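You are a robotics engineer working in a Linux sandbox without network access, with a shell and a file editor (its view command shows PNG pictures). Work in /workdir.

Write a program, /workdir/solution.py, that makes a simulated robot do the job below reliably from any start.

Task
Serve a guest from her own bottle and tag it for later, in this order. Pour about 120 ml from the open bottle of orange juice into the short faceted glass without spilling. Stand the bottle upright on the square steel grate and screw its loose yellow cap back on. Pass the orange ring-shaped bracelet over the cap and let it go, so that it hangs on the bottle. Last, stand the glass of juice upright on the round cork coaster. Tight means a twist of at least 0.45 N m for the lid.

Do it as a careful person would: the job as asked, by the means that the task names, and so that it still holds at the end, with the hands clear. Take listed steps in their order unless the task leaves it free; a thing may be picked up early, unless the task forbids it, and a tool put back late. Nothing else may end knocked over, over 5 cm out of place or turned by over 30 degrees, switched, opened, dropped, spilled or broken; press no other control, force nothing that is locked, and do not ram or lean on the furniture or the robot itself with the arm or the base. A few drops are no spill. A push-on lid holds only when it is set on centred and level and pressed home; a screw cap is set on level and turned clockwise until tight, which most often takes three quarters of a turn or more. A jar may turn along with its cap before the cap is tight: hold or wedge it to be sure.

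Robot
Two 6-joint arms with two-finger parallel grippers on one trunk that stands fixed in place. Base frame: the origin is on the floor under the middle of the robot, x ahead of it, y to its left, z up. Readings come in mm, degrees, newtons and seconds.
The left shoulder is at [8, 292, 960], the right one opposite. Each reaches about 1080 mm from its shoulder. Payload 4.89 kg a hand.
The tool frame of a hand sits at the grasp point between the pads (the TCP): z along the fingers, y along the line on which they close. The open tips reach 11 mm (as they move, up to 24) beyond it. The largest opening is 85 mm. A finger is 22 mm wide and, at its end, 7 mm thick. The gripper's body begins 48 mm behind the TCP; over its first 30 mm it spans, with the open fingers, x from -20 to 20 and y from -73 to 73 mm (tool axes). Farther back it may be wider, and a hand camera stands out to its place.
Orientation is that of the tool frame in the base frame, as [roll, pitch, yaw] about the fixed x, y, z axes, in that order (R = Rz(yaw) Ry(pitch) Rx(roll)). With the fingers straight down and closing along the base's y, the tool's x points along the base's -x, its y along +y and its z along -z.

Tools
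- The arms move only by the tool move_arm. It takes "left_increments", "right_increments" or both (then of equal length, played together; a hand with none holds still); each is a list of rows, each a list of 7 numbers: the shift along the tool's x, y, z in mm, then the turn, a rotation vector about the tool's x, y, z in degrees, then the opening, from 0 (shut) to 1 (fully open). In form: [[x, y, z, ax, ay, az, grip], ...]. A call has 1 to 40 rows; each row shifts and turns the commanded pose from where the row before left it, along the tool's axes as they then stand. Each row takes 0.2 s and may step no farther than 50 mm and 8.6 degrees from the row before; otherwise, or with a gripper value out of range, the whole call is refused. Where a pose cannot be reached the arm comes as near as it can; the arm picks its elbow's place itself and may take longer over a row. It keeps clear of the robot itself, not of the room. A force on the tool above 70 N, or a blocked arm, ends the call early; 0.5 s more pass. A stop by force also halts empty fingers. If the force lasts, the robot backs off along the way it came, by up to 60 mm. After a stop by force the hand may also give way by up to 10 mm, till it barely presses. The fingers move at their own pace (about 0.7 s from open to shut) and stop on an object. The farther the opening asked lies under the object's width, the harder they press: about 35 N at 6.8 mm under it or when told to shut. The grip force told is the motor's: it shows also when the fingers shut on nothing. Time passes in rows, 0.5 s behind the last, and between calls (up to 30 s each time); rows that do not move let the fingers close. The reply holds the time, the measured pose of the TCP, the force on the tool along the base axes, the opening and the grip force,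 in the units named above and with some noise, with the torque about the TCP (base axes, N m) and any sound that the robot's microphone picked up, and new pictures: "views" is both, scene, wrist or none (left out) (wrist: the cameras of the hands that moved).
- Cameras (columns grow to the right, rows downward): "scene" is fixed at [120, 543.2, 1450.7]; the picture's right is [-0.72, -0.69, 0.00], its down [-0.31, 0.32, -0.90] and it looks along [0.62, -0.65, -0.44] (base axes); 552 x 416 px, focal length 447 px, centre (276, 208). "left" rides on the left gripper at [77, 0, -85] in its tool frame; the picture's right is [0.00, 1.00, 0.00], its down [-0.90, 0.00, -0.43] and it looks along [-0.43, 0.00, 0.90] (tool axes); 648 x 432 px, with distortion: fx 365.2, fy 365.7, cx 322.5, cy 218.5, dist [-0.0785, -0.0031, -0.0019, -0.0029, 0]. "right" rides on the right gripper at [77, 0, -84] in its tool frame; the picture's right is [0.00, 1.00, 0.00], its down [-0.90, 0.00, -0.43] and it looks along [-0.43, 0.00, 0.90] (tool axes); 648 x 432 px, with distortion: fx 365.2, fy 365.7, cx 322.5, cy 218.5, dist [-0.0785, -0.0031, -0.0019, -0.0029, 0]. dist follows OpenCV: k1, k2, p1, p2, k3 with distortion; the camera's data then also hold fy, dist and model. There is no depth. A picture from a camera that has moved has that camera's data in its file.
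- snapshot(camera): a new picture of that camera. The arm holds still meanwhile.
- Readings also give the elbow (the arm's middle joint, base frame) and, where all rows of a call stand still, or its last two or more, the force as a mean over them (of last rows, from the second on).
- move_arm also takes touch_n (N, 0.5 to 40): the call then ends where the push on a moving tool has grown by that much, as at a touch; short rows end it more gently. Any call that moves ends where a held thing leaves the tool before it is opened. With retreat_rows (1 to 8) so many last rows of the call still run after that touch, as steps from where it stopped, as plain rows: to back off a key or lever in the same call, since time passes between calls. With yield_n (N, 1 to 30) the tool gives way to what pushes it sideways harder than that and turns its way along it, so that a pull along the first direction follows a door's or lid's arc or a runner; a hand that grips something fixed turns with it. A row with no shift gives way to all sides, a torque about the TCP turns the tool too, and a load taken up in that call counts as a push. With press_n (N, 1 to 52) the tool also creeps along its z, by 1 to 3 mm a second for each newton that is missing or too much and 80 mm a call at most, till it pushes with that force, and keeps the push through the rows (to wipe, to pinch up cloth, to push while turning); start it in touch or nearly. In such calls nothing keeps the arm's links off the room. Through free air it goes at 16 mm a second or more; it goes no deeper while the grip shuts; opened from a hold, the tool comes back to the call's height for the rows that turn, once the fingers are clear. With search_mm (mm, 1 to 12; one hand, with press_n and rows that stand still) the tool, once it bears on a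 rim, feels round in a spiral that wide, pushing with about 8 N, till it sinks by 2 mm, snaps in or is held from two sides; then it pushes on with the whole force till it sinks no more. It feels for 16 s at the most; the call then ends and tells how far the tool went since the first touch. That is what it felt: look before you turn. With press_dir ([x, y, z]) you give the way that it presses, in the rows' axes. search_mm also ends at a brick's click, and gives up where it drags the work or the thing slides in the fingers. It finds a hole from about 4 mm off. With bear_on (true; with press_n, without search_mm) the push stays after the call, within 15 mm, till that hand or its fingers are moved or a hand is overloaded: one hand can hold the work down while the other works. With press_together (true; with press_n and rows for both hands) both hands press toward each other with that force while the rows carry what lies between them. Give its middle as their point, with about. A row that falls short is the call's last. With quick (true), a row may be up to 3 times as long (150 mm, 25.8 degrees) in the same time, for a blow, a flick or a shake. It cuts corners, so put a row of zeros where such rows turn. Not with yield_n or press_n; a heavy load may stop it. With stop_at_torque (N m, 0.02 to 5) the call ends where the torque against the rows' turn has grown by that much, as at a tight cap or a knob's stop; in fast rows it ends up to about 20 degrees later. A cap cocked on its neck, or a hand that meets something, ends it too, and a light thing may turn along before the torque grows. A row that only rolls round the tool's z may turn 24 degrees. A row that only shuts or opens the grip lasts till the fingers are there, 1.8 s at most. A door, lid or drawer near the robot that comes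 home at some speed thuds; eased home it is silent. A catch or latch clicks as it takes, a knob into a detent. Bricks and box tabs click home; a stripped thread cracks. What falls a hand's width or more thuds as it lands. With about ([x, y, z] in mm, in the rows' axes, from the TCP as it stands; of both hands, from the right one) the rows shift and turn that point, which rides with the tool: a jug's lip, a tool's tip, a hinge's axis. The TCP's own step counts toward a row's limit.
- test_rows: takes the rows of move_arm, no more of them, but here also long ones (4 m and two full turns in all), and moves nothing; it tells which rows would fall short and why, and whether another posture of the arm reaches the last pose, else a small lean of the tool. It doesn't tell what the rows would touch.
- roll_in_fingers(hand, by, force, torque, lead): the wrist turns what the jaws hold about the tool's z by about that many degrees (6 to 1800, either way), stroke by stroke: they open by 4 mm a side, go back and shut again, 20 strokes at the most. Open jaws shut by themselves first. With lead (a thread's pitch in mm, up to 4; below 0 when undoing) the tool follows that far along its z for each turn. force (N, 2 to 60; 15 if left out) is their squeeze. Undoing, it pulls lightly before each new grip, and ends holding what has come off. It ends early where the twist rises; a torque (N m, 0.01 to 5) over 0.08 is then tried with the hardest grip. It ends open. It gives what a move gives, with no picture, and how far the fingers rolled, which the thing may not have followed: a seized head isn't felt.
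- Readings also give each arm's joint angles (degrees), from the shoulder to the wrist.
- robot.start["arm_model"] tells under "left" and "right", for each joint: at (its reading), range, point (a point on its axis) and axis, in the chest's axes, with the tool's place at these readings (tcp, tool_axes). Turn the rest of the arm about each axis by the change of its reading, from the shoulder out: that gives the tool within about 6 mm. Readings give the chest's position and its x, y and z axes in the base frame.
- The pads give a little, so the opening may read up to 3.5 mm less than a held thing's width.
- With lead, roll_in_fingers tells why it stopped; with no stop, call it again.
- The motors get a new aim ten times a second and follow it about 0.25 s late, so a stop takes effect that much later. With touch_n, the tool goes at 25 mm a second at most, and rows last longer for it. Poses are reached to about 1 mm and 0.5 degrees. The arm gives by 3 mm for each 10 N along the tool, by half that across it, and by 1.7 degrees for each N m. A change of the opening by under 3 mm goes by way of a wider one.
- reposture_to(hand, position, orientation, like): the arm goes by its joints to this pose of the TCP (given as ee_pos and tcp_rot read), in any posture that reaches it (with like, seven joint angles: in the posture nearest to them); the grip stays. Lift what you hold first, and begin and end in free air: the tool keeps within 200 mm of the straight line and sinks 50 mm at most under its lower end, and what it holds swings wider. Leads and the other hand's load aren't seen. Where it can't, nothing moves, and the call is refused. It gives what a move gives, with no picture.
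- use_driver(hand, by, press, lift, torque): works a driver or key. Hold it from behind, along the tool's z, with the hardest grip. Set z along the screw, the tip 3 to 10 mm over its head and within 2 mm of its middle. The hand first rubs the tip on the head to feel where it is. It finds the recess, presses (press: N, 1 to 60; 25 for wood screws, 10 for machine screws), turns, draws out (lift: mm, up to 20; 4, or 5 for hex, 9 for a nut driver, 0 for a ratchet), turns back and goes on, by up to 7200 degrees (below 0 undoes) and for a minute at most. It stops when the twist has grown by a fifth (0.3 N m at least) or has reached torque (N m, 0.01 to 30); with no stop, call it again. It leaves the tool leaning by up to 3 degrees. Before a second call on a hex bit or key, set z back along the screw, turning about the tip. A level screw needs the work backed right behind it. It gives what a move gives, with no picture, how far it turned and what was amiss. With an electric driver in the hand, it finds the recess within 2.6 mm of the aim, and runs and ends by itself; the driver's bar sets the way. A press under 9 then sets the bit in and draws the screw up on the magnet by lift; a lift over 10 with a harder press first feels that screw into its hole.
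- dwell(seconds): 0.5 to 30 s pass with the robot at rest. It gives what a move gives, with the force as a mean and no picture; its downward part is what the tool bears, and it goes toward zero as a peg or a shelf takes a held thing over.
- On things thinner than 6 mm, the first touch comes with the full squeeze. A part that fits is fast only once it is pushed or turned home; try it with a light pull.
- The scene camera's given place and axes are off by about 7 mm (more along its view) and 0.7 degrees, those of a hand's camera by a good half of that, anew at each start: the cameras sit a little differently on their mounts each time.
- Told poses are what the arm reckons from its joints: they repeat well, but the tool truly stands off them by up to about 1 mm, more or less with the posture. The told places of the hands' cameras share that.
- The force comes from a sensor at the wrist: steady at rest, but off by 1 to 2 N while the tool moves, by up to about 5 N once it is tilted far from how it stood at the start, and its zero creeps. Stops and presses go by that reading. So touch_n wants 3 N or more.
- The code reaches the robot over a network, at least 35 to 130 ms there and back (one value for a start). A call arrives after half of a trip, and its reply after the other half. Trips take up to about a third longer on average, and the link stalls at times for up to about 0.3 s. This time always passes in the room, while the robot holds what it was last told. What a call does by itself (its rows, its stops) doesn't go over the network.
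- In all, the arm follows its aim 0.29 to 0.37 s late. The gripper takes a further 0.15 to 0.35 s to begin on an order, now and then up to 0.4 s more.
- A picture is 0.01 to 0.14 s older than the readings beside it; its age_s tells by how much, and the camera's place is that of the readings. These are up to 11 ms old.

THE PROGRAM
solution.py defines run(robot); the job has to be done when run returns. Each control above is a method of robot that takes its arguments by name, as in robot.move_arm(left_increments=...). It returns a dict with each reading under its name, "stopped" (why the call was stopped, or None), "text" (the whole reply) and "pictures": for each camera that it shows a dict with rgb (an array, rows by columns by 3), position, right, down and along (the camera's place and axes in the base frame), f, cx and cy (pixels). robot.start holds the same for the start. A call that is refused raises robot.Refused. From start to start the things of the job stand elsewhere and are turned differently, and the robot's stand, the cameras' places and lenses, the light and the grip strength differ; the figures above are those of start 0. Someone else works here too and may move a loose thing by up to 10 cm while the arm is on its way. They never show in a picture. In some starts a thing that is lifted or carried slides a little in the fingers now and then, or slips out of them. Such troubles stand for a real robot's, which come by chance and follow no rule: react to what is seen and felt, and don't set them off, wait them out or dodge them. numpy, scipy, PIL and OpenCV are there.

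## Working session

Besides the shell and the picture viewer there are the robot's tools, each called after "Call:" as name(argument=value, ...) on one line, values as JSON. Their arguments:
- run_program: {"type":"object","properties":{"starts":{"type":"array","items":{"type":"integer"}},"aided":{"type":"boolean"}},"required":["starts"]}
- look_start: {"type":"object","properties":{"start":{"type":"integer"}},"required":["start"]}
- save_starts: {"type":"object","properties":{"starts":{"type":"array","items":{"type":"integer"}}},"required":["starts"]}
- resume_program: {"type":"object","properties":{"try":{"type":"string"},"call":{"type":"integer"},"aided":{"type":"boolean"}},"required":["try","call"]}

Start 0 reads:
time: 0.0
left_ee_pos: [355.5, 155.1, 1282.2]
left_tcp_rot: [-180.0, 0.0, 180.0]
left_ft_force: [0.0, 0.0, 0.0]
left_torque: [0.0, 0.0, 0.0]
left_grip_width: 85.0
left_grasp_force: 0.1
left_joint angles: [22.1, -12.1, 0.0, 79.8, 67.8, 90.0, 22.1]
left_elbow: [-25.2, 447.0, 1376.1]
right_ee_pos: [344.7, -178.9, 1291.2]
right_tcp_rot: [179.9, 0.0, -180.0]
right_ft_force: [0.0, 0.0, 0.0]
right_torque: [0.0, 0.0, 0.0]
right_grip_width: 85.0
right_grasp_force: 0.0
right_joint angles: [19.2, -14.9, 0.0, 80.4, 65.6, 90.0, 19.2]
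right_elbow: [-45.0, -449.1, 1371.0]
chest position: [0.0, -0.0, 960.0]
chest axes: [[1.0, 0.0, 0.0], [0.0, 1.0, 0.0], [0.0, 0.0, 1.0]]
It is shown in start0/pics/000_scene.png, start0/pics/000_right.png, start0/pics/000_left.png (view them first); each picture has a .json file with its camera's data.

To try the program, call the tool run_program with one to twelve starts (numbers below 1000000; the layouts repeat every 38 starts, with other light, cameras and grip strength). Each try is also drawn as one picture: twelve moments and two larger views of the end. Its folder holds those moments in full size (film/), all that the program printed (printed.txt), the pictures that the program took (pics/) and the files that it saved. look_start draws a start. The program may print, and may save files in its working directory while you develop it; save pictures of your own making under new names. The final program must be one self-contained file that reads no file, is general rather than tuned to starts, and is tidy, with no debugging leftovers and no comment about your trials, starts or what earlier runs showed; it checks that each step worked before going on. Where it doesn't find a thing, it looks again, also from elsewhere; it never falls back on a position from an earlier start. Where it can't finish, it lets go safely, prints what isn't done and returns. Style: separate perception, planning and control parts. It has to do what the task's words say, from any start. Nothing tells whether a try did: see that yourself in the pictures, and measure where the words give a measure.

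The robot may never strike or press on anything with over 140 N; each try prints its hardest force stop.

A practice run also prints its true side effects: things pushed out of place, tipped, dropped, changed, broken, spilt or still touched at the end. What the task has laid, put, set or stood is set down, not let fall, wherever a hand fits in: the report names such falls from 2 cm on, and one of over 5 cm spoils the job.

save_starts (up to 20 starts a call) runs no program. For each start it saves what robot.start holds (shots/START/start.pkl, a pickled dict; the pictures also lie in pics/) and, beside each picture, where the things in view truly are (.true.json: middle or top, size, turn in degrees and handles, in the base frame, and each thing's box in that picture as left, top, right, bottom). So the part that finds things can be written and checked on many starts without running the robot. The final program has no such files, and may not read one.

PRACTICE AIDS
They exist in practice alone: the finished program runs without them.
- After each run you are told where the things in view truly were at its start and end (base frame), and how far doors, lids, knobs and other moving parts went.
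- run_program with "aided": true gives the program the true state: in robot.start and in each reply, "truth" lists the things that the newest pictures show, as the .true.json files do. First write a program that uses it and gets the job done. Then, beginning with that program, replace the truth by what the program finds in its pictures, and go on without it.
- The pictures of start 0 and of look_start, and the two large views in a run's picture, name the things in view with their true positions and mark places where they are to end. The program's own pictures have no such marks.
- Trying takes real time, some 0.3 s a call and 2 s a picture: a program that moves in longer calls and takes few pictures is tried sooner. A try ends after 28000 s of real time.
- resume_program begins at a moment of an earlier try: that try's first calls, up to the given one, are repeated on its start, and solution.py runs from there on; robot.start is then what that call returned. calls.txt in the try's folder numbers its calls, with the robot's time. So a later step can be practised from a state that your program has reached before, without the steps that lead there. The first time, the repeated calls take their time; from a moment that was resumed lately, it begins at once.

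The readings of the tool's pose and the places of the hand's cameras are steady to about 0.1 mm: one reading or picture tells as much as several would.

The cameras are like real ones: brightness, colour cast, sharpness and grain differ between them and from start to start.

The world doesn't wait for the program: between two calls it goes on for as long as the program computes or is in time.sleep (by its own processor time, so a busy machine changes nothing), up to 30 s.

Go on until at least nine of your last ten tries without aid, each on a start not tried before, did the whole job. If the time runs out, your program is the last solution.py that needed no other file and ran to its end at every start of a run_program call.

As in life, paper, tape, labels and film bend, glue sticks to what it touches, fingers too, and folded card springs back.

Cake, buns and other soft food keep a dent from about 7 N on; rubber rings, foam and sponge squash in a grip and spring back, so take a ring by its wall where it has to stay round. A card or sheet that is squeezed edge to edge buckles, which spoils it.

```bash
cd /workdir; ls -laR . | head -50; cat start0/pics/*.json; nproc; free -g; python3 -c "import cv2, scipy, numpy, sys; print(cv2.__version__, scipy.__version__, numpy.__version__, sys.version)"; pip list 2>/dev/null
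```

```text
.:
total 16
drwxr-xr-x  4 agent agent 4096 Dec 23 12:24 .
drwxr-xr-x 22 root  root  4096 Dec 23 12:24 ..
drwxr-xr-x  2 agent agent 4096 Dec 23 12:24 pics
drwxr-xr-x  3 agent agent 4096 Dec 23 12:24 start0

./pics:
total 8
drwxr-xr-x 2 agent agent 4096 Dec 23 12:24 .
drwxr-xr-x 4 agent agent 4096 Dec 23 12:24 ..

./start0:
total 12
drwxr-xr-x 3 agent agent 4096 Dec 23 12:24 .
drwxr-xr-x 4 agent agent 4096 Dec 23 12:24 ..
drwxr-xr-x 2 agent agent 4096 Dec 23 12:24 pics

./start0/pics:
total 1080
drwxr-xr-x 2 agent agent   4096 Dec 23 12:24 .
drwxr-xr-x 3 agent agent   4096 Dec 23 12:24 ..
-rw-r--r-- 1 agent agent    276 Jan  1  1970 000_left.json
-rw-r--r-- 1 agent agent 364098 Jan  1  1970 000_left.png
-rw-r--r-- 1 agent agent    274 Jan  1  1970 000_right.json
-rw-r--r-- 1 agent agent 359212 Jan  1  1970 000_right.png
-rw-r--r-- 1 agent agent    197 Jan  1  1970 000_scene.json
-rw-r--r-- 1 agent agent 358593 Jan  1  1970 000_scene.png
{"position": [278.8, 155.3, 1366.2], "right": [-0.0004, 1.0, -0.0008], "down": [0.9029, 0.0007, 0.4299], "along": [0.4299, -0.0006, -0.9029], "f": 365.2, "cx": 322.5, "cy": 218.5, "fy": 365.7, "dist": [-0.0785, -0.0031, -0.0019, -0.0029, 0], "model": "radial", "age_s": 0.041}{"position": [268.3, -178.3, 1375.1], "right": [-0.0006, 1.0, 0.001], "down": [0.9027, 0.0002, 0.4303], "along": [0.4303, 0.0011, -0.9027], "f": 365.2, "cx": 322.5, "cy": 218.5, "fy": 365.7, "dist": [-0.0785, -0.0031, -0.0019, -0.0029, 0], "model": "radial", "age_s": 0.041}{"position": [120.0, 543.2, 1450.7], "right": [-0.7223, -0.6916, 0.0], "down": [-0.3062, 0.3198, -0.8966], "along": [0.6201, -0.6476, -0.4427], "f": 446.9, "cx": 276.0, "cy": 208.0, "age_s": 0.114}2
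               total        used        free      shared  buff/cache   available
Mem:               3           0           3           0           0           3
Swap:              0           0           0
4.12.0 1.16.1 2.3.5 3.13.15 (main, Aug  5 2026, 12:25:43) [GCC 15.3.0]
```

View /workdir/start0/pics/000_scene.png

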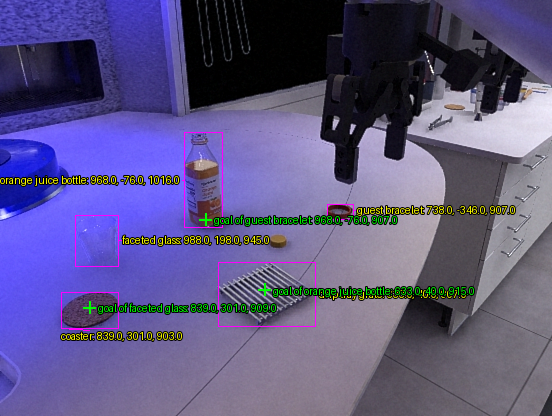

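View /workdir/start0/pics/000_left.png

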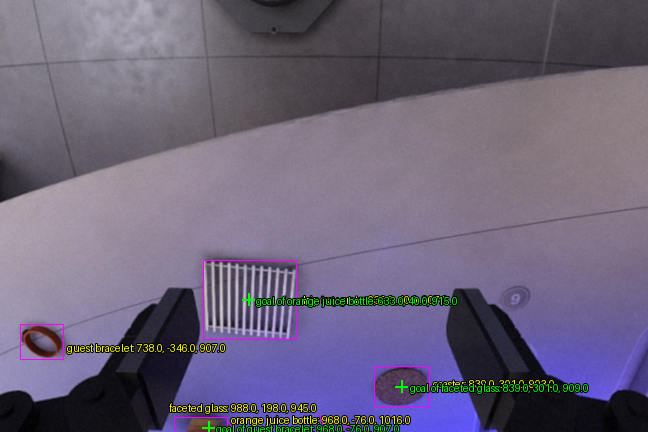

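View /workdir/start0/pics/000_right.png

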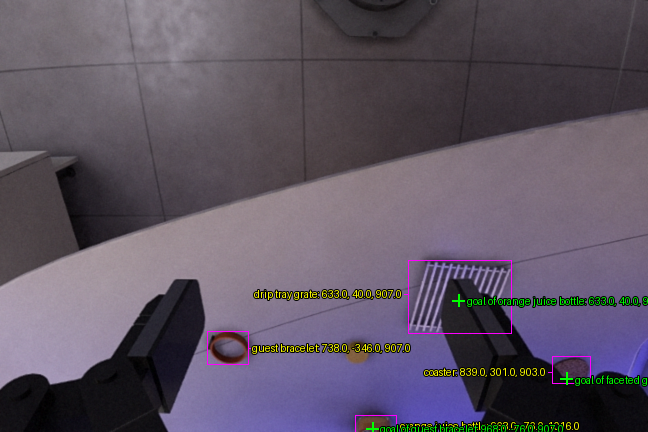

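Call:
save_starts(starts=[0,1,2,3,4,5,6,7,8,9,10,11,12,13,14,15,16,17,18,19])

```text
shots/0: start.pkl, pics/000_scene.true.json, pics/000_right.true.json, pics/000_left.true.json
shots/1: start.pkl, pics/000_scene.true.json, pics/000_right.true.json, pics/000_left.true.json
shots/2: start.pkl, pics/000_scene.true.json, pics/000_right.true.json, pics/000_left.true.json
shots/3: start.pkl, pics/000_scene.true.json, pics/000_right.true.json, pics/000_left.true.json
shots/4: start.pkl, pics/000_scene.true.json, pics/000_right.true.json, pics/000_left.true.json
shots/5: start.pkl, pics/000_scene.true.json, pics/000_right.true.json, pics/000_left.true.json
shots/6: start.pkl, pics/000_scene.true.json, pics/000_right.true.json, pics/000_left.true.json
shots/7: start.pkl, pics/000_scene.true.json, pics/000_right.true.json, pics/000_left.true.json
shots/8: start.pkl, pics/000_scene.true.json, pics/000_right.true.json, pics/000_left.true.json
shots/9: start.pkl, pics/000_scene.true.json, pics/000_right.true.json, pics/000_left.true.json
shots/10: start.pkl, pics/000_scene.true.json, pics/000_right.true.json, pics/000_left.true.json
shots/11: start.pkl, pics/000_scene.true.json, pics/000_right.true.json, pics/000_left.true.json
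shots/12: start.pkl, pics/000_scene.true.json, pics/000_right.true.json, pics/000_left.true.json
shots/13: start.pkl, pics/000_scene.true.json, pics/000_right.true.json, pics/000_left.true.json
shots/14: start.pkl, pics/000_scene.true.json, pics/000_right.true.json, pics/000_left.true.json
shots/15: start.pkl, pics/000_scene.true.json, pics/000_right.true.json, pics/000_left.true.json
shots/16: start.pkl, pics/000_scene.true.json, pics/000_right.true.json, pics/000_left.true.json
shots/17: start.pkl, pics/000_scene.true.json, pics/000_right.true.json, pics/000_left.true.json
shots/18: start.pkl, pics/000_scene.true.json, pics/000_right.true.json, pics/000_left.true.json
shots/19: start.pkl, pics/000_scene.true.json, pics/000_right.true.json, pics/000_left.true.json
```

```bash
cd /workdir; ls -R shots/0; cat shots/0/pics/000_scene.true.json; echo; python3 -c "
import pickle
d=pickle.load(open('shots/0/start.pkl','rb'))
for k,v in d.items():
    if k=='pictures':
        for c,p in v.items():
            print(c,{a:(b if a!='rgb' else b.shape) for a,b in p.items()})
    else: print(k, repr(v))
"
```

```text
shots/0:
pics
start.pkl

shots/0/pics:
000_left.json
000_left.png
000_left.true.json
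000_right.json
000_right.png
000_right.true.json
000_scene.json
000_scene.png
000_scene.true.json
{"time_s": 0.0, "things": [{"name": "orange juice bottle", "centre": [968.0, -76.0, 1016.0], "size": [74.0, 74.0, 233.0], "yaw": -92.0, "tilt": 0, "foot_top_z": [900.0, 1133.0], "box": [184, 132, 222, 227]}, {"name": "faceted glass", "centre": [988.0, 198.0, 945.0], "size": [84.0, 82.0, 90.0], "yaw": 94.0, "tilt": 0, "foot_top_z": [900.0, 990.0], "box": [75, 215, 118, 266]}, {"name": "drip tray grate", "centre": [633.0, 40.0, 907.0], "size": [136.0, 136.0, 14.0], "yaw": 84.0, "tilt": 0, "foot_top_z": [900.0, 914.0], "box": [218, 262, 315, 326]}, {"name": "guest bracelet", "centre": [738.0, -346.0, 907.0], "size": [64.0, 68.0, 14.0], "yaw": -23.0, "tilt": 0, "foot_top_z": [900.0, 914.0], "box": [327, 204, 353, 219]}, {"name": "coaster", "centre": [839.0, 301.0, 903.0], "size": [100.0, 100.0, 6.0], "yaw": -9.0, "tilt": 0, "foot_top_z": [900.0, 906.0], "box": [61, 292, 118, 328]}]}
stopped None
text 'time: 0.0\nleft_ee_pos: [355.5, 155.1, 1282.2]\nleft_tcp_rot: [-180.0, 0.0, 180.0]\nleft_ft_force: [0.0, 0.0, 0.0]\nleft_torque: [0.0, 0.0, 0.0]\nleft_grip_width: 85.0\nleft_grasp_force: 0.1\nleft_joint angles: [22.1, -12.1, 0.0, 79.8, 67.8, 90.0, 22.1]\nleft_elbow: [-25.2, 447.0, 1376.1]\nright_ee_pos: [344.7, -178.9, 1291.2]\nright_tcp_rot: [179.9, 0.0, -180.0]\nright_ft_force: [0.0, 0.0, 0.0]\nright_torque: [0.0, 0.0, 0.0]\nright_grip_width: 85.0\nright_grasp_force: 0.0\nright_joint angles: [19.2, -14.9, 0.0, 80.4, 65.6, 90.0, 19.2]\nright_elbow: [-45.0, -449.1, 1371.0]\nchest position: [0.0, -0.0, 960.0]\nchest axes: [[1.0, 0.0, 0.0], [0.0, 1.0, 0.0], [0.0, 0.0, 1.0]]'
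time 0.0
left_ee_pos [355.5, 155.1, 1282.2]
left_tcp_rot [-180.0, 0.0, 180.0]
left_ft_force [0.0, 0.0, 0.0]
left_torque [0.0, 0.0, 0.0]
left_grip_width 85.0
left_grasp_force 0.1
left_joint angles [22.1, -12.1, 0.0, 79.8, 67.8, 90.0, 22.1]
left_elbow [-25.2, 447.0, 1376.1]
right_ee_pos [344.7, -178.9, 1291.2]
right_tcp_rot [179.9, 0.0, -180.0]
right_ft_force [0.0, 0.0, 0.0]
right_torque [0.0, 0.0, 0.0]
right_grip_width 85.0
right_grasp_force 0.0
right_joint angles [19.2, -14.9, 0.0, 80.4, 65.6, 90.0, 19.2]
right_elbow [-45.0, -449.1, 1371.0]
chest position [0.0, -0.0, 960.0]
chest axes [[1.0, 0.0, 0.0], [0.0, 1.0, 0.0], [0.0, 0.0, 1.0]]
scene {'position': array([ 120. ,  543.2, 1450.7]), 'right': array([-0.7223, -0.6916,  0.    ]), 'down': array([-0.3062,  0.3198, -0.8966]), 'along': array([ 0.6201, -0.6476, -0.4427]), 'f': 446.9, 'cx': 276.0, 'cy': 208.0, 'age_s': 0.114, 'rgb': (416, 552, 3)}
right {'position': array([ 268.3, -178.3, 1375.1]), 'right': array([-6.e-04,  1.e+00,  1.e-03]), 'down': array([9.027e-01, 2.000e-04, 4.303e-01]), 'along': array([ 0.4303,  0.0011, -0.9027]), 'f': 365.2, 'cx': 322.5, 'cy': 218.5, 'fy': 365.7, 'dist': array([-0.0785, -0.0031, -0.0019, -0.0029,  0.    ]), 'model': 'radial', 'age_s': 0.041, 'rgb': (432, 648, 3)}
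left {'position': array([ 278.8,  155.3, 1366.2]), 'right': array([-4.e-04,  1.e+00, -8.e-04]), 'down': array([9.029e-01, 7.000e-04, 4.299e-01]), 'along': array([ 4.299e-01, -6.000e-04, -9.029e-01]), 'f': 365.2, 'cx': 322.5, 'cy': 218.5, 'fy': 365.7, 'dist': array([-0.0785, -0.0031, -0.0019, -0.0029,  0.    ]), 'model': 'radial', 'age_s': 0.041, 'rgb': (432, 648, 3)}
arm_model {'left': {'at': [22.13, -12.09, 0.0, 79.83, 67.76, 89.98, 22.12], 'range': [[-170.0, 170.0], [-95.0, 112.0], [0.0, 0.0], [2.0, 164.0], [-66.0, 273.0], [-170.0, 170.0], [-175.0, 175.0]], 'point': [[60.0, 420.0, 0.0], [8.0, 292.2, 0.0], [8.0, 292.2, 0.0], [-25.1, 447.1, 415.6], [310.9, 310.4, 564.1], [263.1, 192.7, 564.1], [355.7, 155.0, 464.1]], 'axis': [[0.0, 0.0, -1.0], [0.3768, 0.9263, 0.0], [0.0, 0.0, 0.0], [0.3768, 0.9263, 0.0], [-0.3768, -0.9263, 0.0], [0.9263, -0.3768, 0.0004], [-0.0002, 0.0005, 1.0]], 'slides': [False, False, False, False, False, False, False], 'tcp': [355.7, 154.9, 322.1], 'tool_axes': [[-1.0, 0.0002, -0.0002], [0.0002, 1.0, -0.0005], [0.0002, -0.0005, -1.0]]}, 'right': {'at': [19.18, -14.86, 0.0, 80.43, 65.62, 89.95, 19.19], 'range': [[-170.0, 170.0], [-95.0, 112.0], [0.0, 0.0], [2.0, 164.0], [-66.0, 273.0], [-170.0, 170.0], [-175.0, 175.0]], 'point': [[60.0, -420.0, 0.0], [14.7, -289.7, 0.0], [14.7, -289.7, 0.0], [-45.3, -449.2, 410.8], [291.8, -331.9, 572.9], [250.1, -212.0, 572.9], [344.6, -179.0, 473.0]], 'axis': [[0.0, 0.0, 1.0], [-0.3286, 0.9445, 0.0], [0.0, 0.0, 0.0], [-0.3286, 0.9445, 0.0], [0.3286, -0.9445, 0.0], [-0.9445, -0.3286, -0.001], [0.0007, 0.0011, -1.0]], 'slides': [False, False, False, False, False, False, False], 'tcp': [344.7, -178.9, 331.0], 'tool_axes': [[-1.0, 0.0002, -0.0007], [0.0002, 1.0, 0.0011], [0.0007, 0.0011, -1.0]]}}
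```

Call:
save_starts(starts=[20,21,22,23,24,25,26,27,28,29,30,31,32,33,34,35,36,37])

```text
shots/20: start.pkl, pics/000_scene.true.json, pics/000_right.true.json, pics/000_left.true.json
shots/21: start.pkl, pics/000_scene.true.json, pics/000_right.true.json, pics/000_left.true.json
shots/22: start.pkl, pics/000_scene.true.json, pics/000_right.true.json, pics/000_left.true.json
shots/23: start.pkl, pics/000_scene.true.json, pics/000_right.true.json, pics/000_left.true.json
shots/24: start.pkl, pics/000_scene.true.json, pics/000_right.true.json, pics/000_left.true.json
shots/25: start.pkl, pics/000_scene.true.json, pics/000_right.true.json, pics/000_left.true.json
shots/26: start.pkl, pics/000_scene.true.json, pics/000_right.true.json, pics/000_left.true.json
shots/27: start.pkl, pics/000_scene.true.json, pics/000_right.true.json, pics/000_left.true.json
shots/28: start.pkl, pics/000_scene.true.json, pics/000_right.true.json, pics/000_left.true.json
shots/29: start.pkl, pics/000_scene.true.json, pics/000_right.true.json, pics/000_left.true.json
shots/30: start.pkl, pics/000_scene.true.json, pics/000_right.true.json, pics/000_left.true.json
shots/31: start.pkl, pics/000_scene.true.json, pics/000_right.true.json, pics/000_left.true.json
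shots/32: start.pkl, pics/000_scene.true.json, pics/000_right.true.json, pics/000_left.true.json
shots/33: start.pkl, pics/000_scene.true.json, pics/000_right.true.json, pics/000_left.true.json
shots/34: start.pkl, pics/000_scene.true.json, pics/000_right.true.json, pics/000_left.true.json
shots/35: start.pkl, pics/000_scene.true.json, pics/000_right.true.json, pics/000_left.true.json
shots/36: start.pkl, pics/000_scene.true.json, pics/000_right.true.json, pics/000_left.true.json
shots/37: start.pkl, pics/000_scene.true.json, pics/000_right.true.json, pics/000_left.true.json
```

```bash
cd /workdir; mkdir -p dev; cat > dev/sheet.py <<'E'
import pickle, sys, numpy as np, cv2, json
def sheet(starts, cam, out, cols=3):
    ims=[]
    for s in starts:
        d=pickle.load(open(f'shots/{s}/start.pkl','rb'))
        im=d['pictures'][cam]['rgb'][:,:,::-1].copy()
        cv2.putText(im,str(s),(5,20),0,0.7,(0,255,0),2)
        ims.append(im)
    while len(ims)%cols: ims.append(np.zeros_like(ims[0]))
    cv2.imwrite(out,np.vstack([np.hstack(ims[i:i+cols]) for i in range(0,len(ims),cols)]))
sheet(range(0,9),'scene','dev/s0.png')
sheet(range(9,18),'scene','dev/s1.png')
E
python3 dev/sheet.py
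python3 - <<'E'
import json,pickle,glob
for s in range(38):
    try: d=pickle.load(open(f'/workdir/shots/{s}/start.pkl','rb'))
    except: continue
    T={}
    for c in ['scene','left','right']:
        for t in json.load(open(f'/workdir/shots/{s}/pics/000_{c}.true.json'))['things']: T[t['name']]=t
    print(s, d['left_ee_pos'], d['right_ee_pos'], d['pictures']['scene']['position'], d['chest position'])
    for n,t in sorted(T.items()): print('    ',n,t['centre'],t['size'],t['yaw'],t['foot_top_z'])
    if s>5: break
E
```

```text
0 [355.5, 155.1, 1282.2] [344.7, -178.9, 1291.2] [ 120.   543.2 1450.7] [0.0, -0.0, 960.0]
     coaster [839.0, 301.0, 903.0] [100.0, 100.0, 6.0] -9.0 [900.0, 906.0]
     drip tray grate [633.0, 40.0, 907.0] [136.0, 136.0, 14.0] 84.0 [900.0, 914.0]
     faceted glass [988.0, 198.0, 945.0] [84.0, 82.0, 90.0] 94.0 [900.0, 990.0]
     guest bracelet [738.0, -346.0, 907.0] [64.0, 68.0, 14.0] -23.0 [900.0, 914.0]
     orange juice bottle [968.0, -76.0, 1016.0] [74.0, 74.0, 233.0] -92.0 [900.0, 1133.0]
1 [442.5, 171.6, 1250.7] [352.7, -162.0, 1326.8] [1348.9  632.6 1454.1] [-0.1, -0.1, 959.9]
     coaster [884.0, 335.0, 903.0] [100.0, 100.0, 6.0] 168.0 [900.0, 906.0]
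     drip tray grate [903.0, -29.0, 907.0] [136.0, 136.0, 14.0] -121.0 [900.0, 914.0]
     faceted glass [1079.0, 174.0, 945.0] [84.0, 82.0, 90.0] 65.0 [900.0, 990.0]
     guest bracelet [712.0, -306.0, 907.0] [64.0, 68.0, 14.0] 109.0 [900.0, 914.0]
     orange juice bottle [1062.0, -203.0, 1016.0] [74.0, 74.0, 233.0] 101.0 [900.0, 1133.0]
2 [384.9, 43.7, 1318.3] [499.3, -350.3, 1251.0] [   54.6 -1141.   1484.6] [0.1, 0.0, 960.1]
     coaster [632.0, 175.0, 903.0] [100.0, 100.0, 6.0] -60.0 [900.0, 906.0]
     drip tray grate [718.0, -157.0, 907.0] [136.0, 136.0, 14.0] 162.0 [900.0, 914.0]
     faceted glass [946.0, -96.0, 945.0] [84.0, 82.0, 90.0] -14.0 [900.0, 990.0]
     guest bracelet [773.0, -438.0, 907.0] [64.0, 68.0, 14.0] 159.0 [900.0, 914.0]
     lid [700.0, -280.0, 907.0] [41.0, 41.0, 15.0] -90.0 [900.0, 915.0]
     orange juice bottle [967.0, -343.0, 1016.0] [74.0, 74.0, 233.0] -101.0 [900.0, 1133.0]
3 [437.3, 183.6, 1250.5] [374.2, -101.7, 1251.0] [1438.2  289.7 1431.4] [0.1, -0.2, 960.0]
     coaster [617.0, 334.0, 903.0] [100.0, 100.0, 6.0] 119.0 [900.0, 906.0]
     drip tray grate [679.0, 93.0, 907.0] [136.0, 136.0, 14.0] -146.0 [900.0, 914.0]
     faceted glass [949.0, 161.0, 945.0] [84.0, 82.0, 90.0] -78.0 [900.0, 990.0]
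     guest bracelet [806.0, -237.0, 907.0] [64.0, 68.0, 14.0] 166.0 [900.0, 914.0]
     orange juice bottle [931.0, 3.0, 1016.0] [74.0, 74.0, 233.0] 41.0 [900.0, 1133.0]
4 [373.7, 105.5, 1251.2] [321.5, -216.8, 1348.8] [ 625.2  825.3 1285.4] [0.2, 0.1, 960.0]
     coaster [635.0, 186.0, 903.0] [100.0, 100.0, 6.0] 111.0 [900.0, 906.0]
     drip tray grate [777.0, -63.0, 907.0] [136.0, 136.0, 14.0] 93.0 [900.0, 914.0]
     faceted glass [1044.0, 177.0, 945.0] [84.0, 82.0, 90.0] -145.0 [900.0, 990.0]
     guest bracelet [644.0, -258.0, 907.0] [64.0, 68.0, 14.0] -107.0 [900.0, 914.0]
     orange juice bottle [1000.0, -346.0, 1016.0] [74.0, 74.0, 233.0] -162.0 [900.0, 1133.0]
5 [385.1, 47.2, 1250.9] [481.3, -287.7, 1250.5] [1321.8  926.  1512.9] [-0.1, 0.0, 960.0]
     coaster [681.0, 189.0, 903.0] [100.0, 100.0, 6.0] 78.0 [900.0, 906.0]
     drip tray grate [654.0, -43.0, 907.0] [136.0, 136.0, 14.0] 112.0 [900.0, 914.0]
     faceted glass [971.0, -57.0, 945.0] [84.0, 82.0, 90.0] -71.0 [900.0, 990.0]
     guest bracelet [1060.0, -245.0, 907.0] [64.0, 68.0, 14.0] -92.0 [900.0, 914.0]
     orange juice bottle [970.0, -402.0, 1016.0] [74.0, 74.0, 233.0] -17.0 [900.0, 1133.0]
6 [343.5, 179.9, 1343.8] [360.0, -145.3, 1304.6] [1002.8 1210.5 1555.7] [-0.1, -0.2, 959.7]
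     coaster [609.0, 380.0, 903.0] [100.0, 100.0, 6.0] 128.0 [900.0, 906.0]
     drip tray grate [720.0, 119.0, 907.0] [136.0, 136.0, 14.0] -107.0 [900.0, 914.0]
     faceted glass [926.0, 239.0, 945.0] [84.0, 82.0, 90.0] 89.0 [900.0, 990.0]
     guest bracelet [806.0, -198.0, 907.0] [64.0, 68.0, 14.0] 164.0 [900.0, 914.0]
     orange juice bottle [936.0, -96.0, 1016.0] [74.0, 74.0, 233.0] 35.0 [900.0, 1133.0]
```

View /workdir/dev/s0.png

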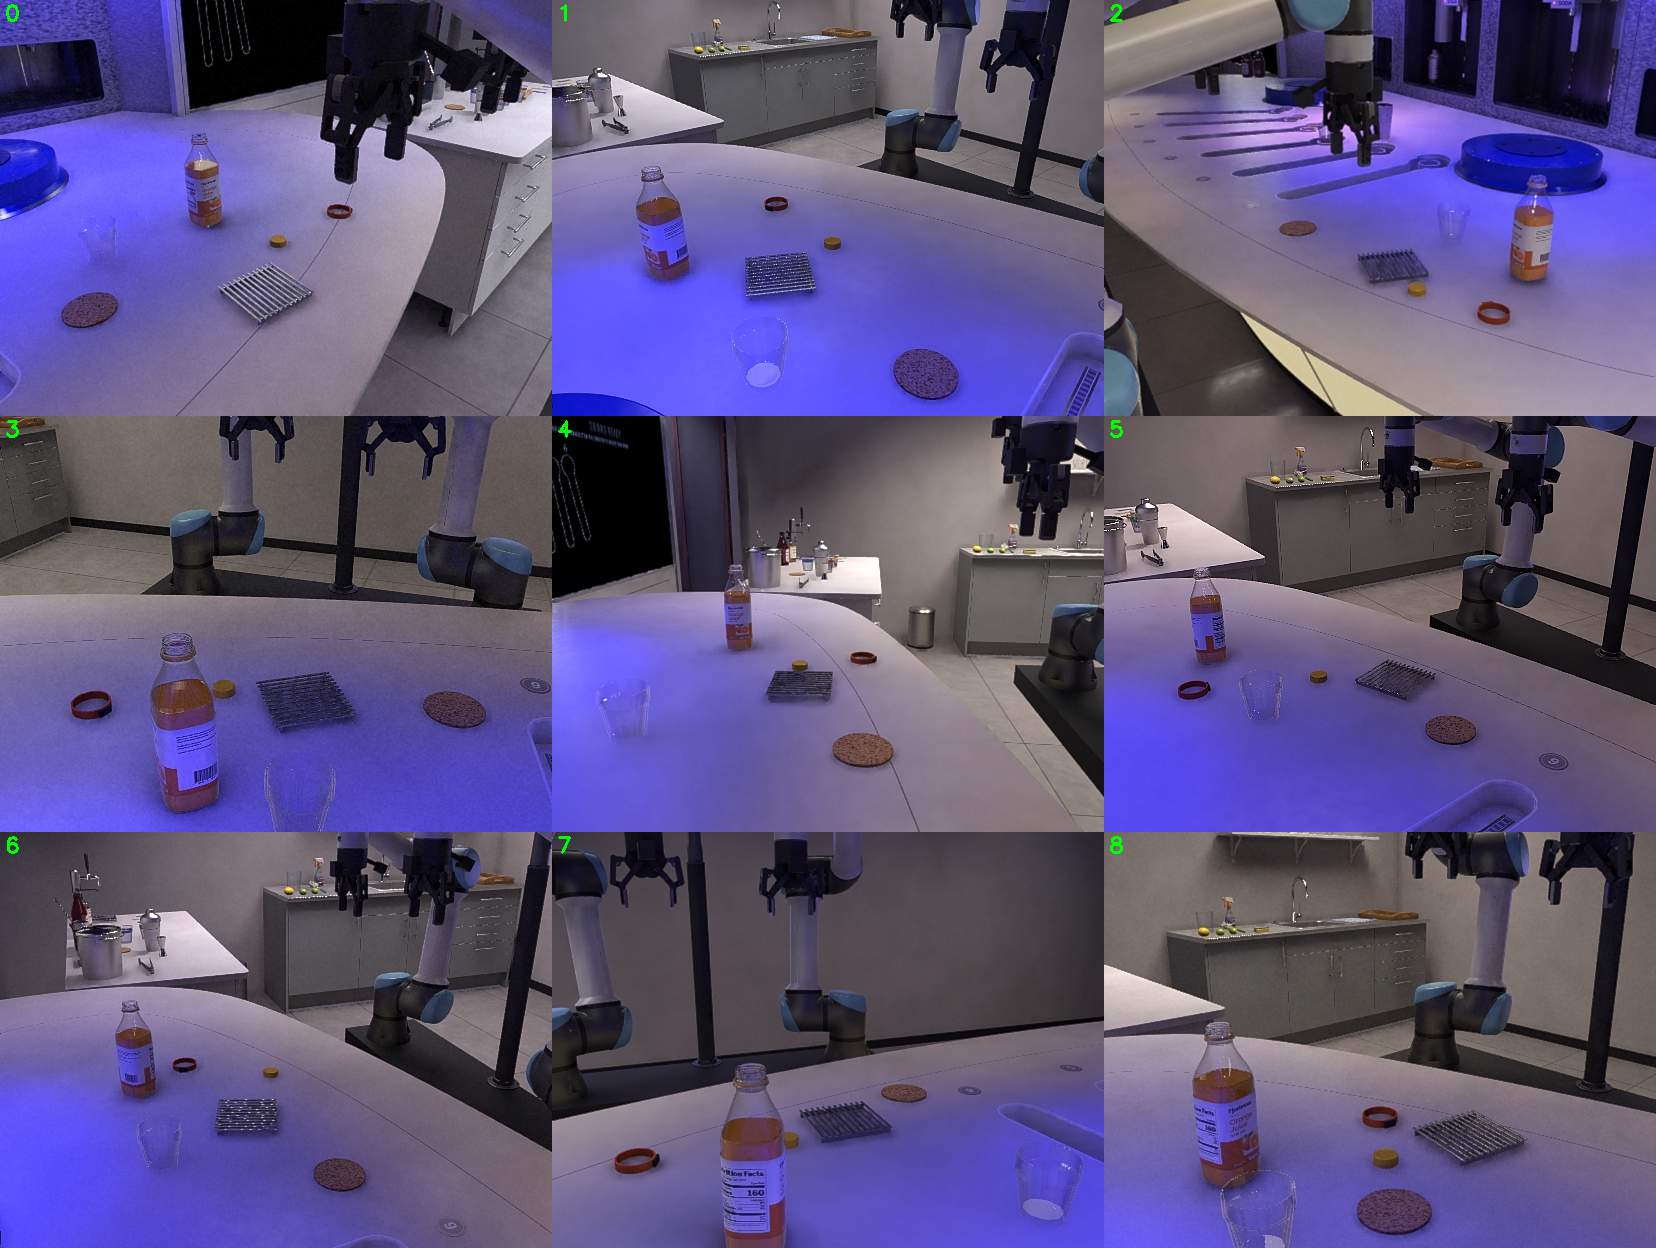

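```bash
cd /workdir; python3 - <<'E'
import json,pickle,glob, numpy as np
names=['orange juice bottle','faceted glass','drip tray grate','guest bracelet','coaster','lid']
alln=set()
for s in range(38):
    d=pickle.load(open(f'/workdir/shots/{s}/start.pkl','rb'))
    T={}
    for c in ['scene','left','right']:
        for t in json.load(open(f'/workdir/shots/{s}/pics/000_{c}.true.json'))['things']: T[t['name']]=t; alln.add((t['name'],tuple(t['size']),tuple(t['foot_top_z']),t['tilt']))
    print(s, ' '.join(('%s(%4d,%4d)'%(n.split()[-1][:3],*T[n]['centre'][:2]) if n in T else '%s(    ,    )'%n.split()[-1][:3]) for n in names), np.round(d['pictures']['scene']['position']).astype(int), d['pictures']['scene']['f'],d['pictures']['left']['f'])
for a in sorted(alln): print(a)
E
```

```text
0 bot( 968, -76) gla( 988, 198) gra( 633,  40) bra( 738,-346) coa( 839, 301) lid(    ,    ) [ 120  543 1451] 446.9 365.2
1 bot(1062,-203) gla(1079, 174) gra( 903, -29) bra( 712,-306) coa( 884, 335) lid(    ,    ) [1349  633 1454] 455.7 365.2
2 bot( 967,-343) gla( 946, -96) gra( 718,-157) bra( 773,-438) coa( 632, 175) lid( 700,-280) [   55 -1141  1485] 571.5 365.2
3 bot( 931,   3) gla( 949, 161) gra( 679,  93) bra( 806,-237) coa( 617, 334) lid(    ,    ) [1438  290 1431] 551.5 365.2
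4 bot(1000,-346) gla(1044, 177) gra( 777, -63) bra( 644,-258) coa( 635, 186) lid(    ,    ) [ 625  825 1285] 442.7 365.2
5 bot( 970,-402) gla( 971, -57) gra( 654, -43) bra(1060,-245) coa( 681, 189) lid(    ,    ) [1322  926 1513] 571.5 365.2
6 bot( 936, -96) gla( 926, 239) gra( 720, 119) bra( 806,-198) coa( 609, 380) lid(    ,    ) [1003 1210 1556] 571.5 365.2
7 bot(1004,-106) gla(1085, 275) gra( 709, 137) bra( 735,-238) coa( 607, 322) lid(    ,    ) [1600 -242 1331] 545.1 365.2
8 bot( 890, -80) gla( 954, 113) gra( 543,  91) bra( 599, -66) coa( 779, 155) lid(    ,    ) [1235  624 1336] 563.5 365.2
9 bot(1059,-187) gla( 866,  39) gra( 671,  77) bra( 770,-142) coa( 879, 306) lid(    ,    ) [ 132 -570 1386] 451.7 365.2
10 bot( 758,-144) gla( 563, 254) gra( 727,  35) bra( 578,-208) coa( 687, 196) lid( 501,-100) [1441 -584 1476] 571.5 365.2
11 bot( 900,  12) gla( 913, 275) gra( 480, 131) bra( 442,-233) coa( 511, 272) lid( 600,  16) [ 782  880 1438] 488.4 365.2
12 bot( 962,  -3) gla( 967, 301) gra( 635, 161) bra( 844,-291) coa( 972, 155) lid(    ,    ) [  83  625 1356] 491.4 365.2
13 bot( 833,-221) gla( 939, 354) gra( 623, 195) bra( 594,-278) coa( 723, 347) lid( 600,  19) [ 324  840 1354] 485.2 365.2
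14 bot( 817,-134) gla( 968, 207) gra( 688,  20) bra( 669,-296) coa( 811, 233) lid(    ,    ) [ 181 -706 1242] 521.9 365.2
15 bot( 930, -71) gla( 862, 238) gra( 613, 186) bra( 582,-360) coa( 445,  78) lid(    ,    ) [ 249  714 1350] 433.9 365.2
16 bot( 921,-167) gla( 886,  43) gra( 706,  -1) bra( 656,-394) coa( 639, 179) lid( 578,-100) [1274  460 1373] 504.9 365.2
17 bot( 988, 199) gla( 862, 229) gra( 634,  -7) bra( 767,-144) coa( 639, 149) lid(    ,    ) [ 975  803 1440] 524.3 365.2
18 bot( 965,  61) gla(1014, -86) gra( 805, 131) bra( 700,-352) coa( 597, 160) lid(    ,    ) [ 893 -881 1461] 469.4 365.2
19 bot(1064, 148) gla( 879, 307) gra( 649, 224) bra(1041, -25) coa(1014, 505) lid(    ,    ) [1390 -370 1431] 403.7 365.2
20 bot( 762,-181) gla(1031, -36) gra( 587,  54) bra(1038,-245) coa( 987, 212) lid(    ,    ) [ 815  897 1340] 525.9 365.2
21 bot( 537, -20) gla( 850,-120) gra( 695,  51) bra( 705,-333) coa( 811, 237) lid( 566,-100) [   88 -1036  1553] 571.5 365.2
22 bot( 993, -31) gla(1051,-154) gra( 565,-260) bra( 838,-430) coa( 556, 134) lid( 700,-225) [ 174 -862 1391] 487.2 365.2
23 bot(1042,-171) gla( 933,   2) gra( 682,  85) bra( 708,-441) coa( 668, 260) lid(    ,    ) [1065 1117 1398] 571.5 365.2
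24 bot( 992,-199) gla( 921,  43) gra( 439,   3) bra( 653,-304) coa( 779, 314) lid( 600, -89) [1102  744 1444] 496.3 365.2
25 bot( 811, -33) gla( 976,  58) gra( 594,  10) bra( 786,-314) coa( 584, 287) lid( 564,-100) [1093 -793 1312] 505.4 365.2
26 bot( 811,-454) gla( 946,   5) gra( 647,-183) bra( 596,-336) coa( 655,   0) lid(    ,    ) [ 902  613 1286] 473.4 365.2
27 bot(1016,-121) gla( 896, 123) gra( 593, 126) bra( 536,-380) coa( 775, 290) lid( 607,-100) [1043  824 1289] 494.7 365.2
28 bot( 994, -37) gla( 859, 224) gra( 653, 183) bra( 475,-262) coa( 438, 272) lid(    ,    ) [ 842  890 1370] 419.3 365.2
29 bot( 928, -68) gla(1078, 271) gra( 879, 177) bra(1005,-305) coa( 621, 171) lid(    ,    ) [  743 -1230  1464] 571.5 365.2
30 bot( 966,-384) gla(1021, 109) gra( 730,-106) bra( 566,-215) coa( 849, 223) lid( 700,-216) [ 820 -917 1450] 474.1 365.2
31 bot( 837, 147) gla(1001, 121) gra( 529,  45) bra( 833,-379) coa( 823, 283) lid(    ,    ) [ 672  832 1407] 456.6 365.2
32 bot( 987, -93) gla( 917, 133) gra( 647,-107) bra( 936,-305) coa( 746, 237) lid(    ,    ) [  98 -608 1468] 488.5 365.2
33 bot( 827,  29) gla( 936, 192) gra( 610, -33) bra( 811,-367) coa(1069, 243) lid(    ,    ) [ 451 -936 1299] 571.5 365.2
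34 bot(1053,-217) gla( 835,  39) gra( 680,  -7) bra( 873,-187) coa( 532, 150) lid(    ,    ) [  41 -558 1458] 448.9 365.2
35 bot( 812,-113) gla( 921,  82) gra( 617, 144) bra( 787,-355) coa( 820, 336) lid( 651, -50) [  62  624 1346] 555.8 365.2
36 bot( 947, -69) gla( 829,   3) gra( 676, 286) bra( 606,-403) coa( 465, 391) lid(    ,    ) [ 977 -841 1469] 463.4 365.2
37 bot( 890, -41) gla(1024,  94) gra( 686, -11) bra( 659,-299) coa( 903,  76) lid( 643,-150) [ 781  766 1331] 454.7 365.2
('coaster', (100.0, 100.0, 6.0), (900.0, 906.0), 0)
('drip tray grate', (136.0, 136.0, 14.0), (900.0, 914.0), 0)
('faceted glass', (84.0, 82.0, 90.0), (900.0, 990.0), 0)
('guest bracelet', (64.0, 68.0, 14.0), (900.0, 914.0), 0)
('lid', (41.0, 41.0, 15.0), (900.0, 915.0), 0)
('orange juice bottle', (74.0, 74.0, 233.0), (900.0, 1133.0), 0)
```

```bash
cd /workdir; cat >> dev/sheet.py <<'E'
sheet(range(18,27),'scene','dev/s2.png')
sheet(range(27,38),'scene','dev/s3.png')
sheet(range(0,6),'right','dev/r0.png')
E
python3 dev/sheet.py; python3 - <<'E'
import pickle, numpy as np, cv2, json
ims=[]
for s,name in [(3,'bottle'),(7,'bottle'),(8,'bottle'),(7,'glass'),(8,'glass'),(3,'bracelet'),(7,'bracelet'),(8,'bracelet'),(3,'grate'),(8,'grate')]:
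    d=pickle.load(open(f'/workdir/shots/{s}/start.pkl','rb'))
    for t in json.load(open(f'/workdir/shots/{s}/pics/000_scene.true.json'))['things']:
        if name in t['name']:
            l,tp,r,b=t['box']; cx,cy=(l+r)//2,(tp+b)//2; h=max(r-l,b-tp)//2+8
            im=cv2.copyMakeBorder(d['pictures']['scene']['rgb'][:,:,::-1],200,200,200,200,cv2.BORDER_CONSTANT)
            ims.append(cv2.resize(im[cy-h+200:cy+h+200,cx-h+200:cx+h+200],(380,380),interpolation=cv2.INTER_CUBIC))
cv2.imwrite('/workdir/dev/z.png',np.vstack([np.hstack(ims[:5]),np.hstack(ims[5:])]))
E
```

```text
(no output)
```

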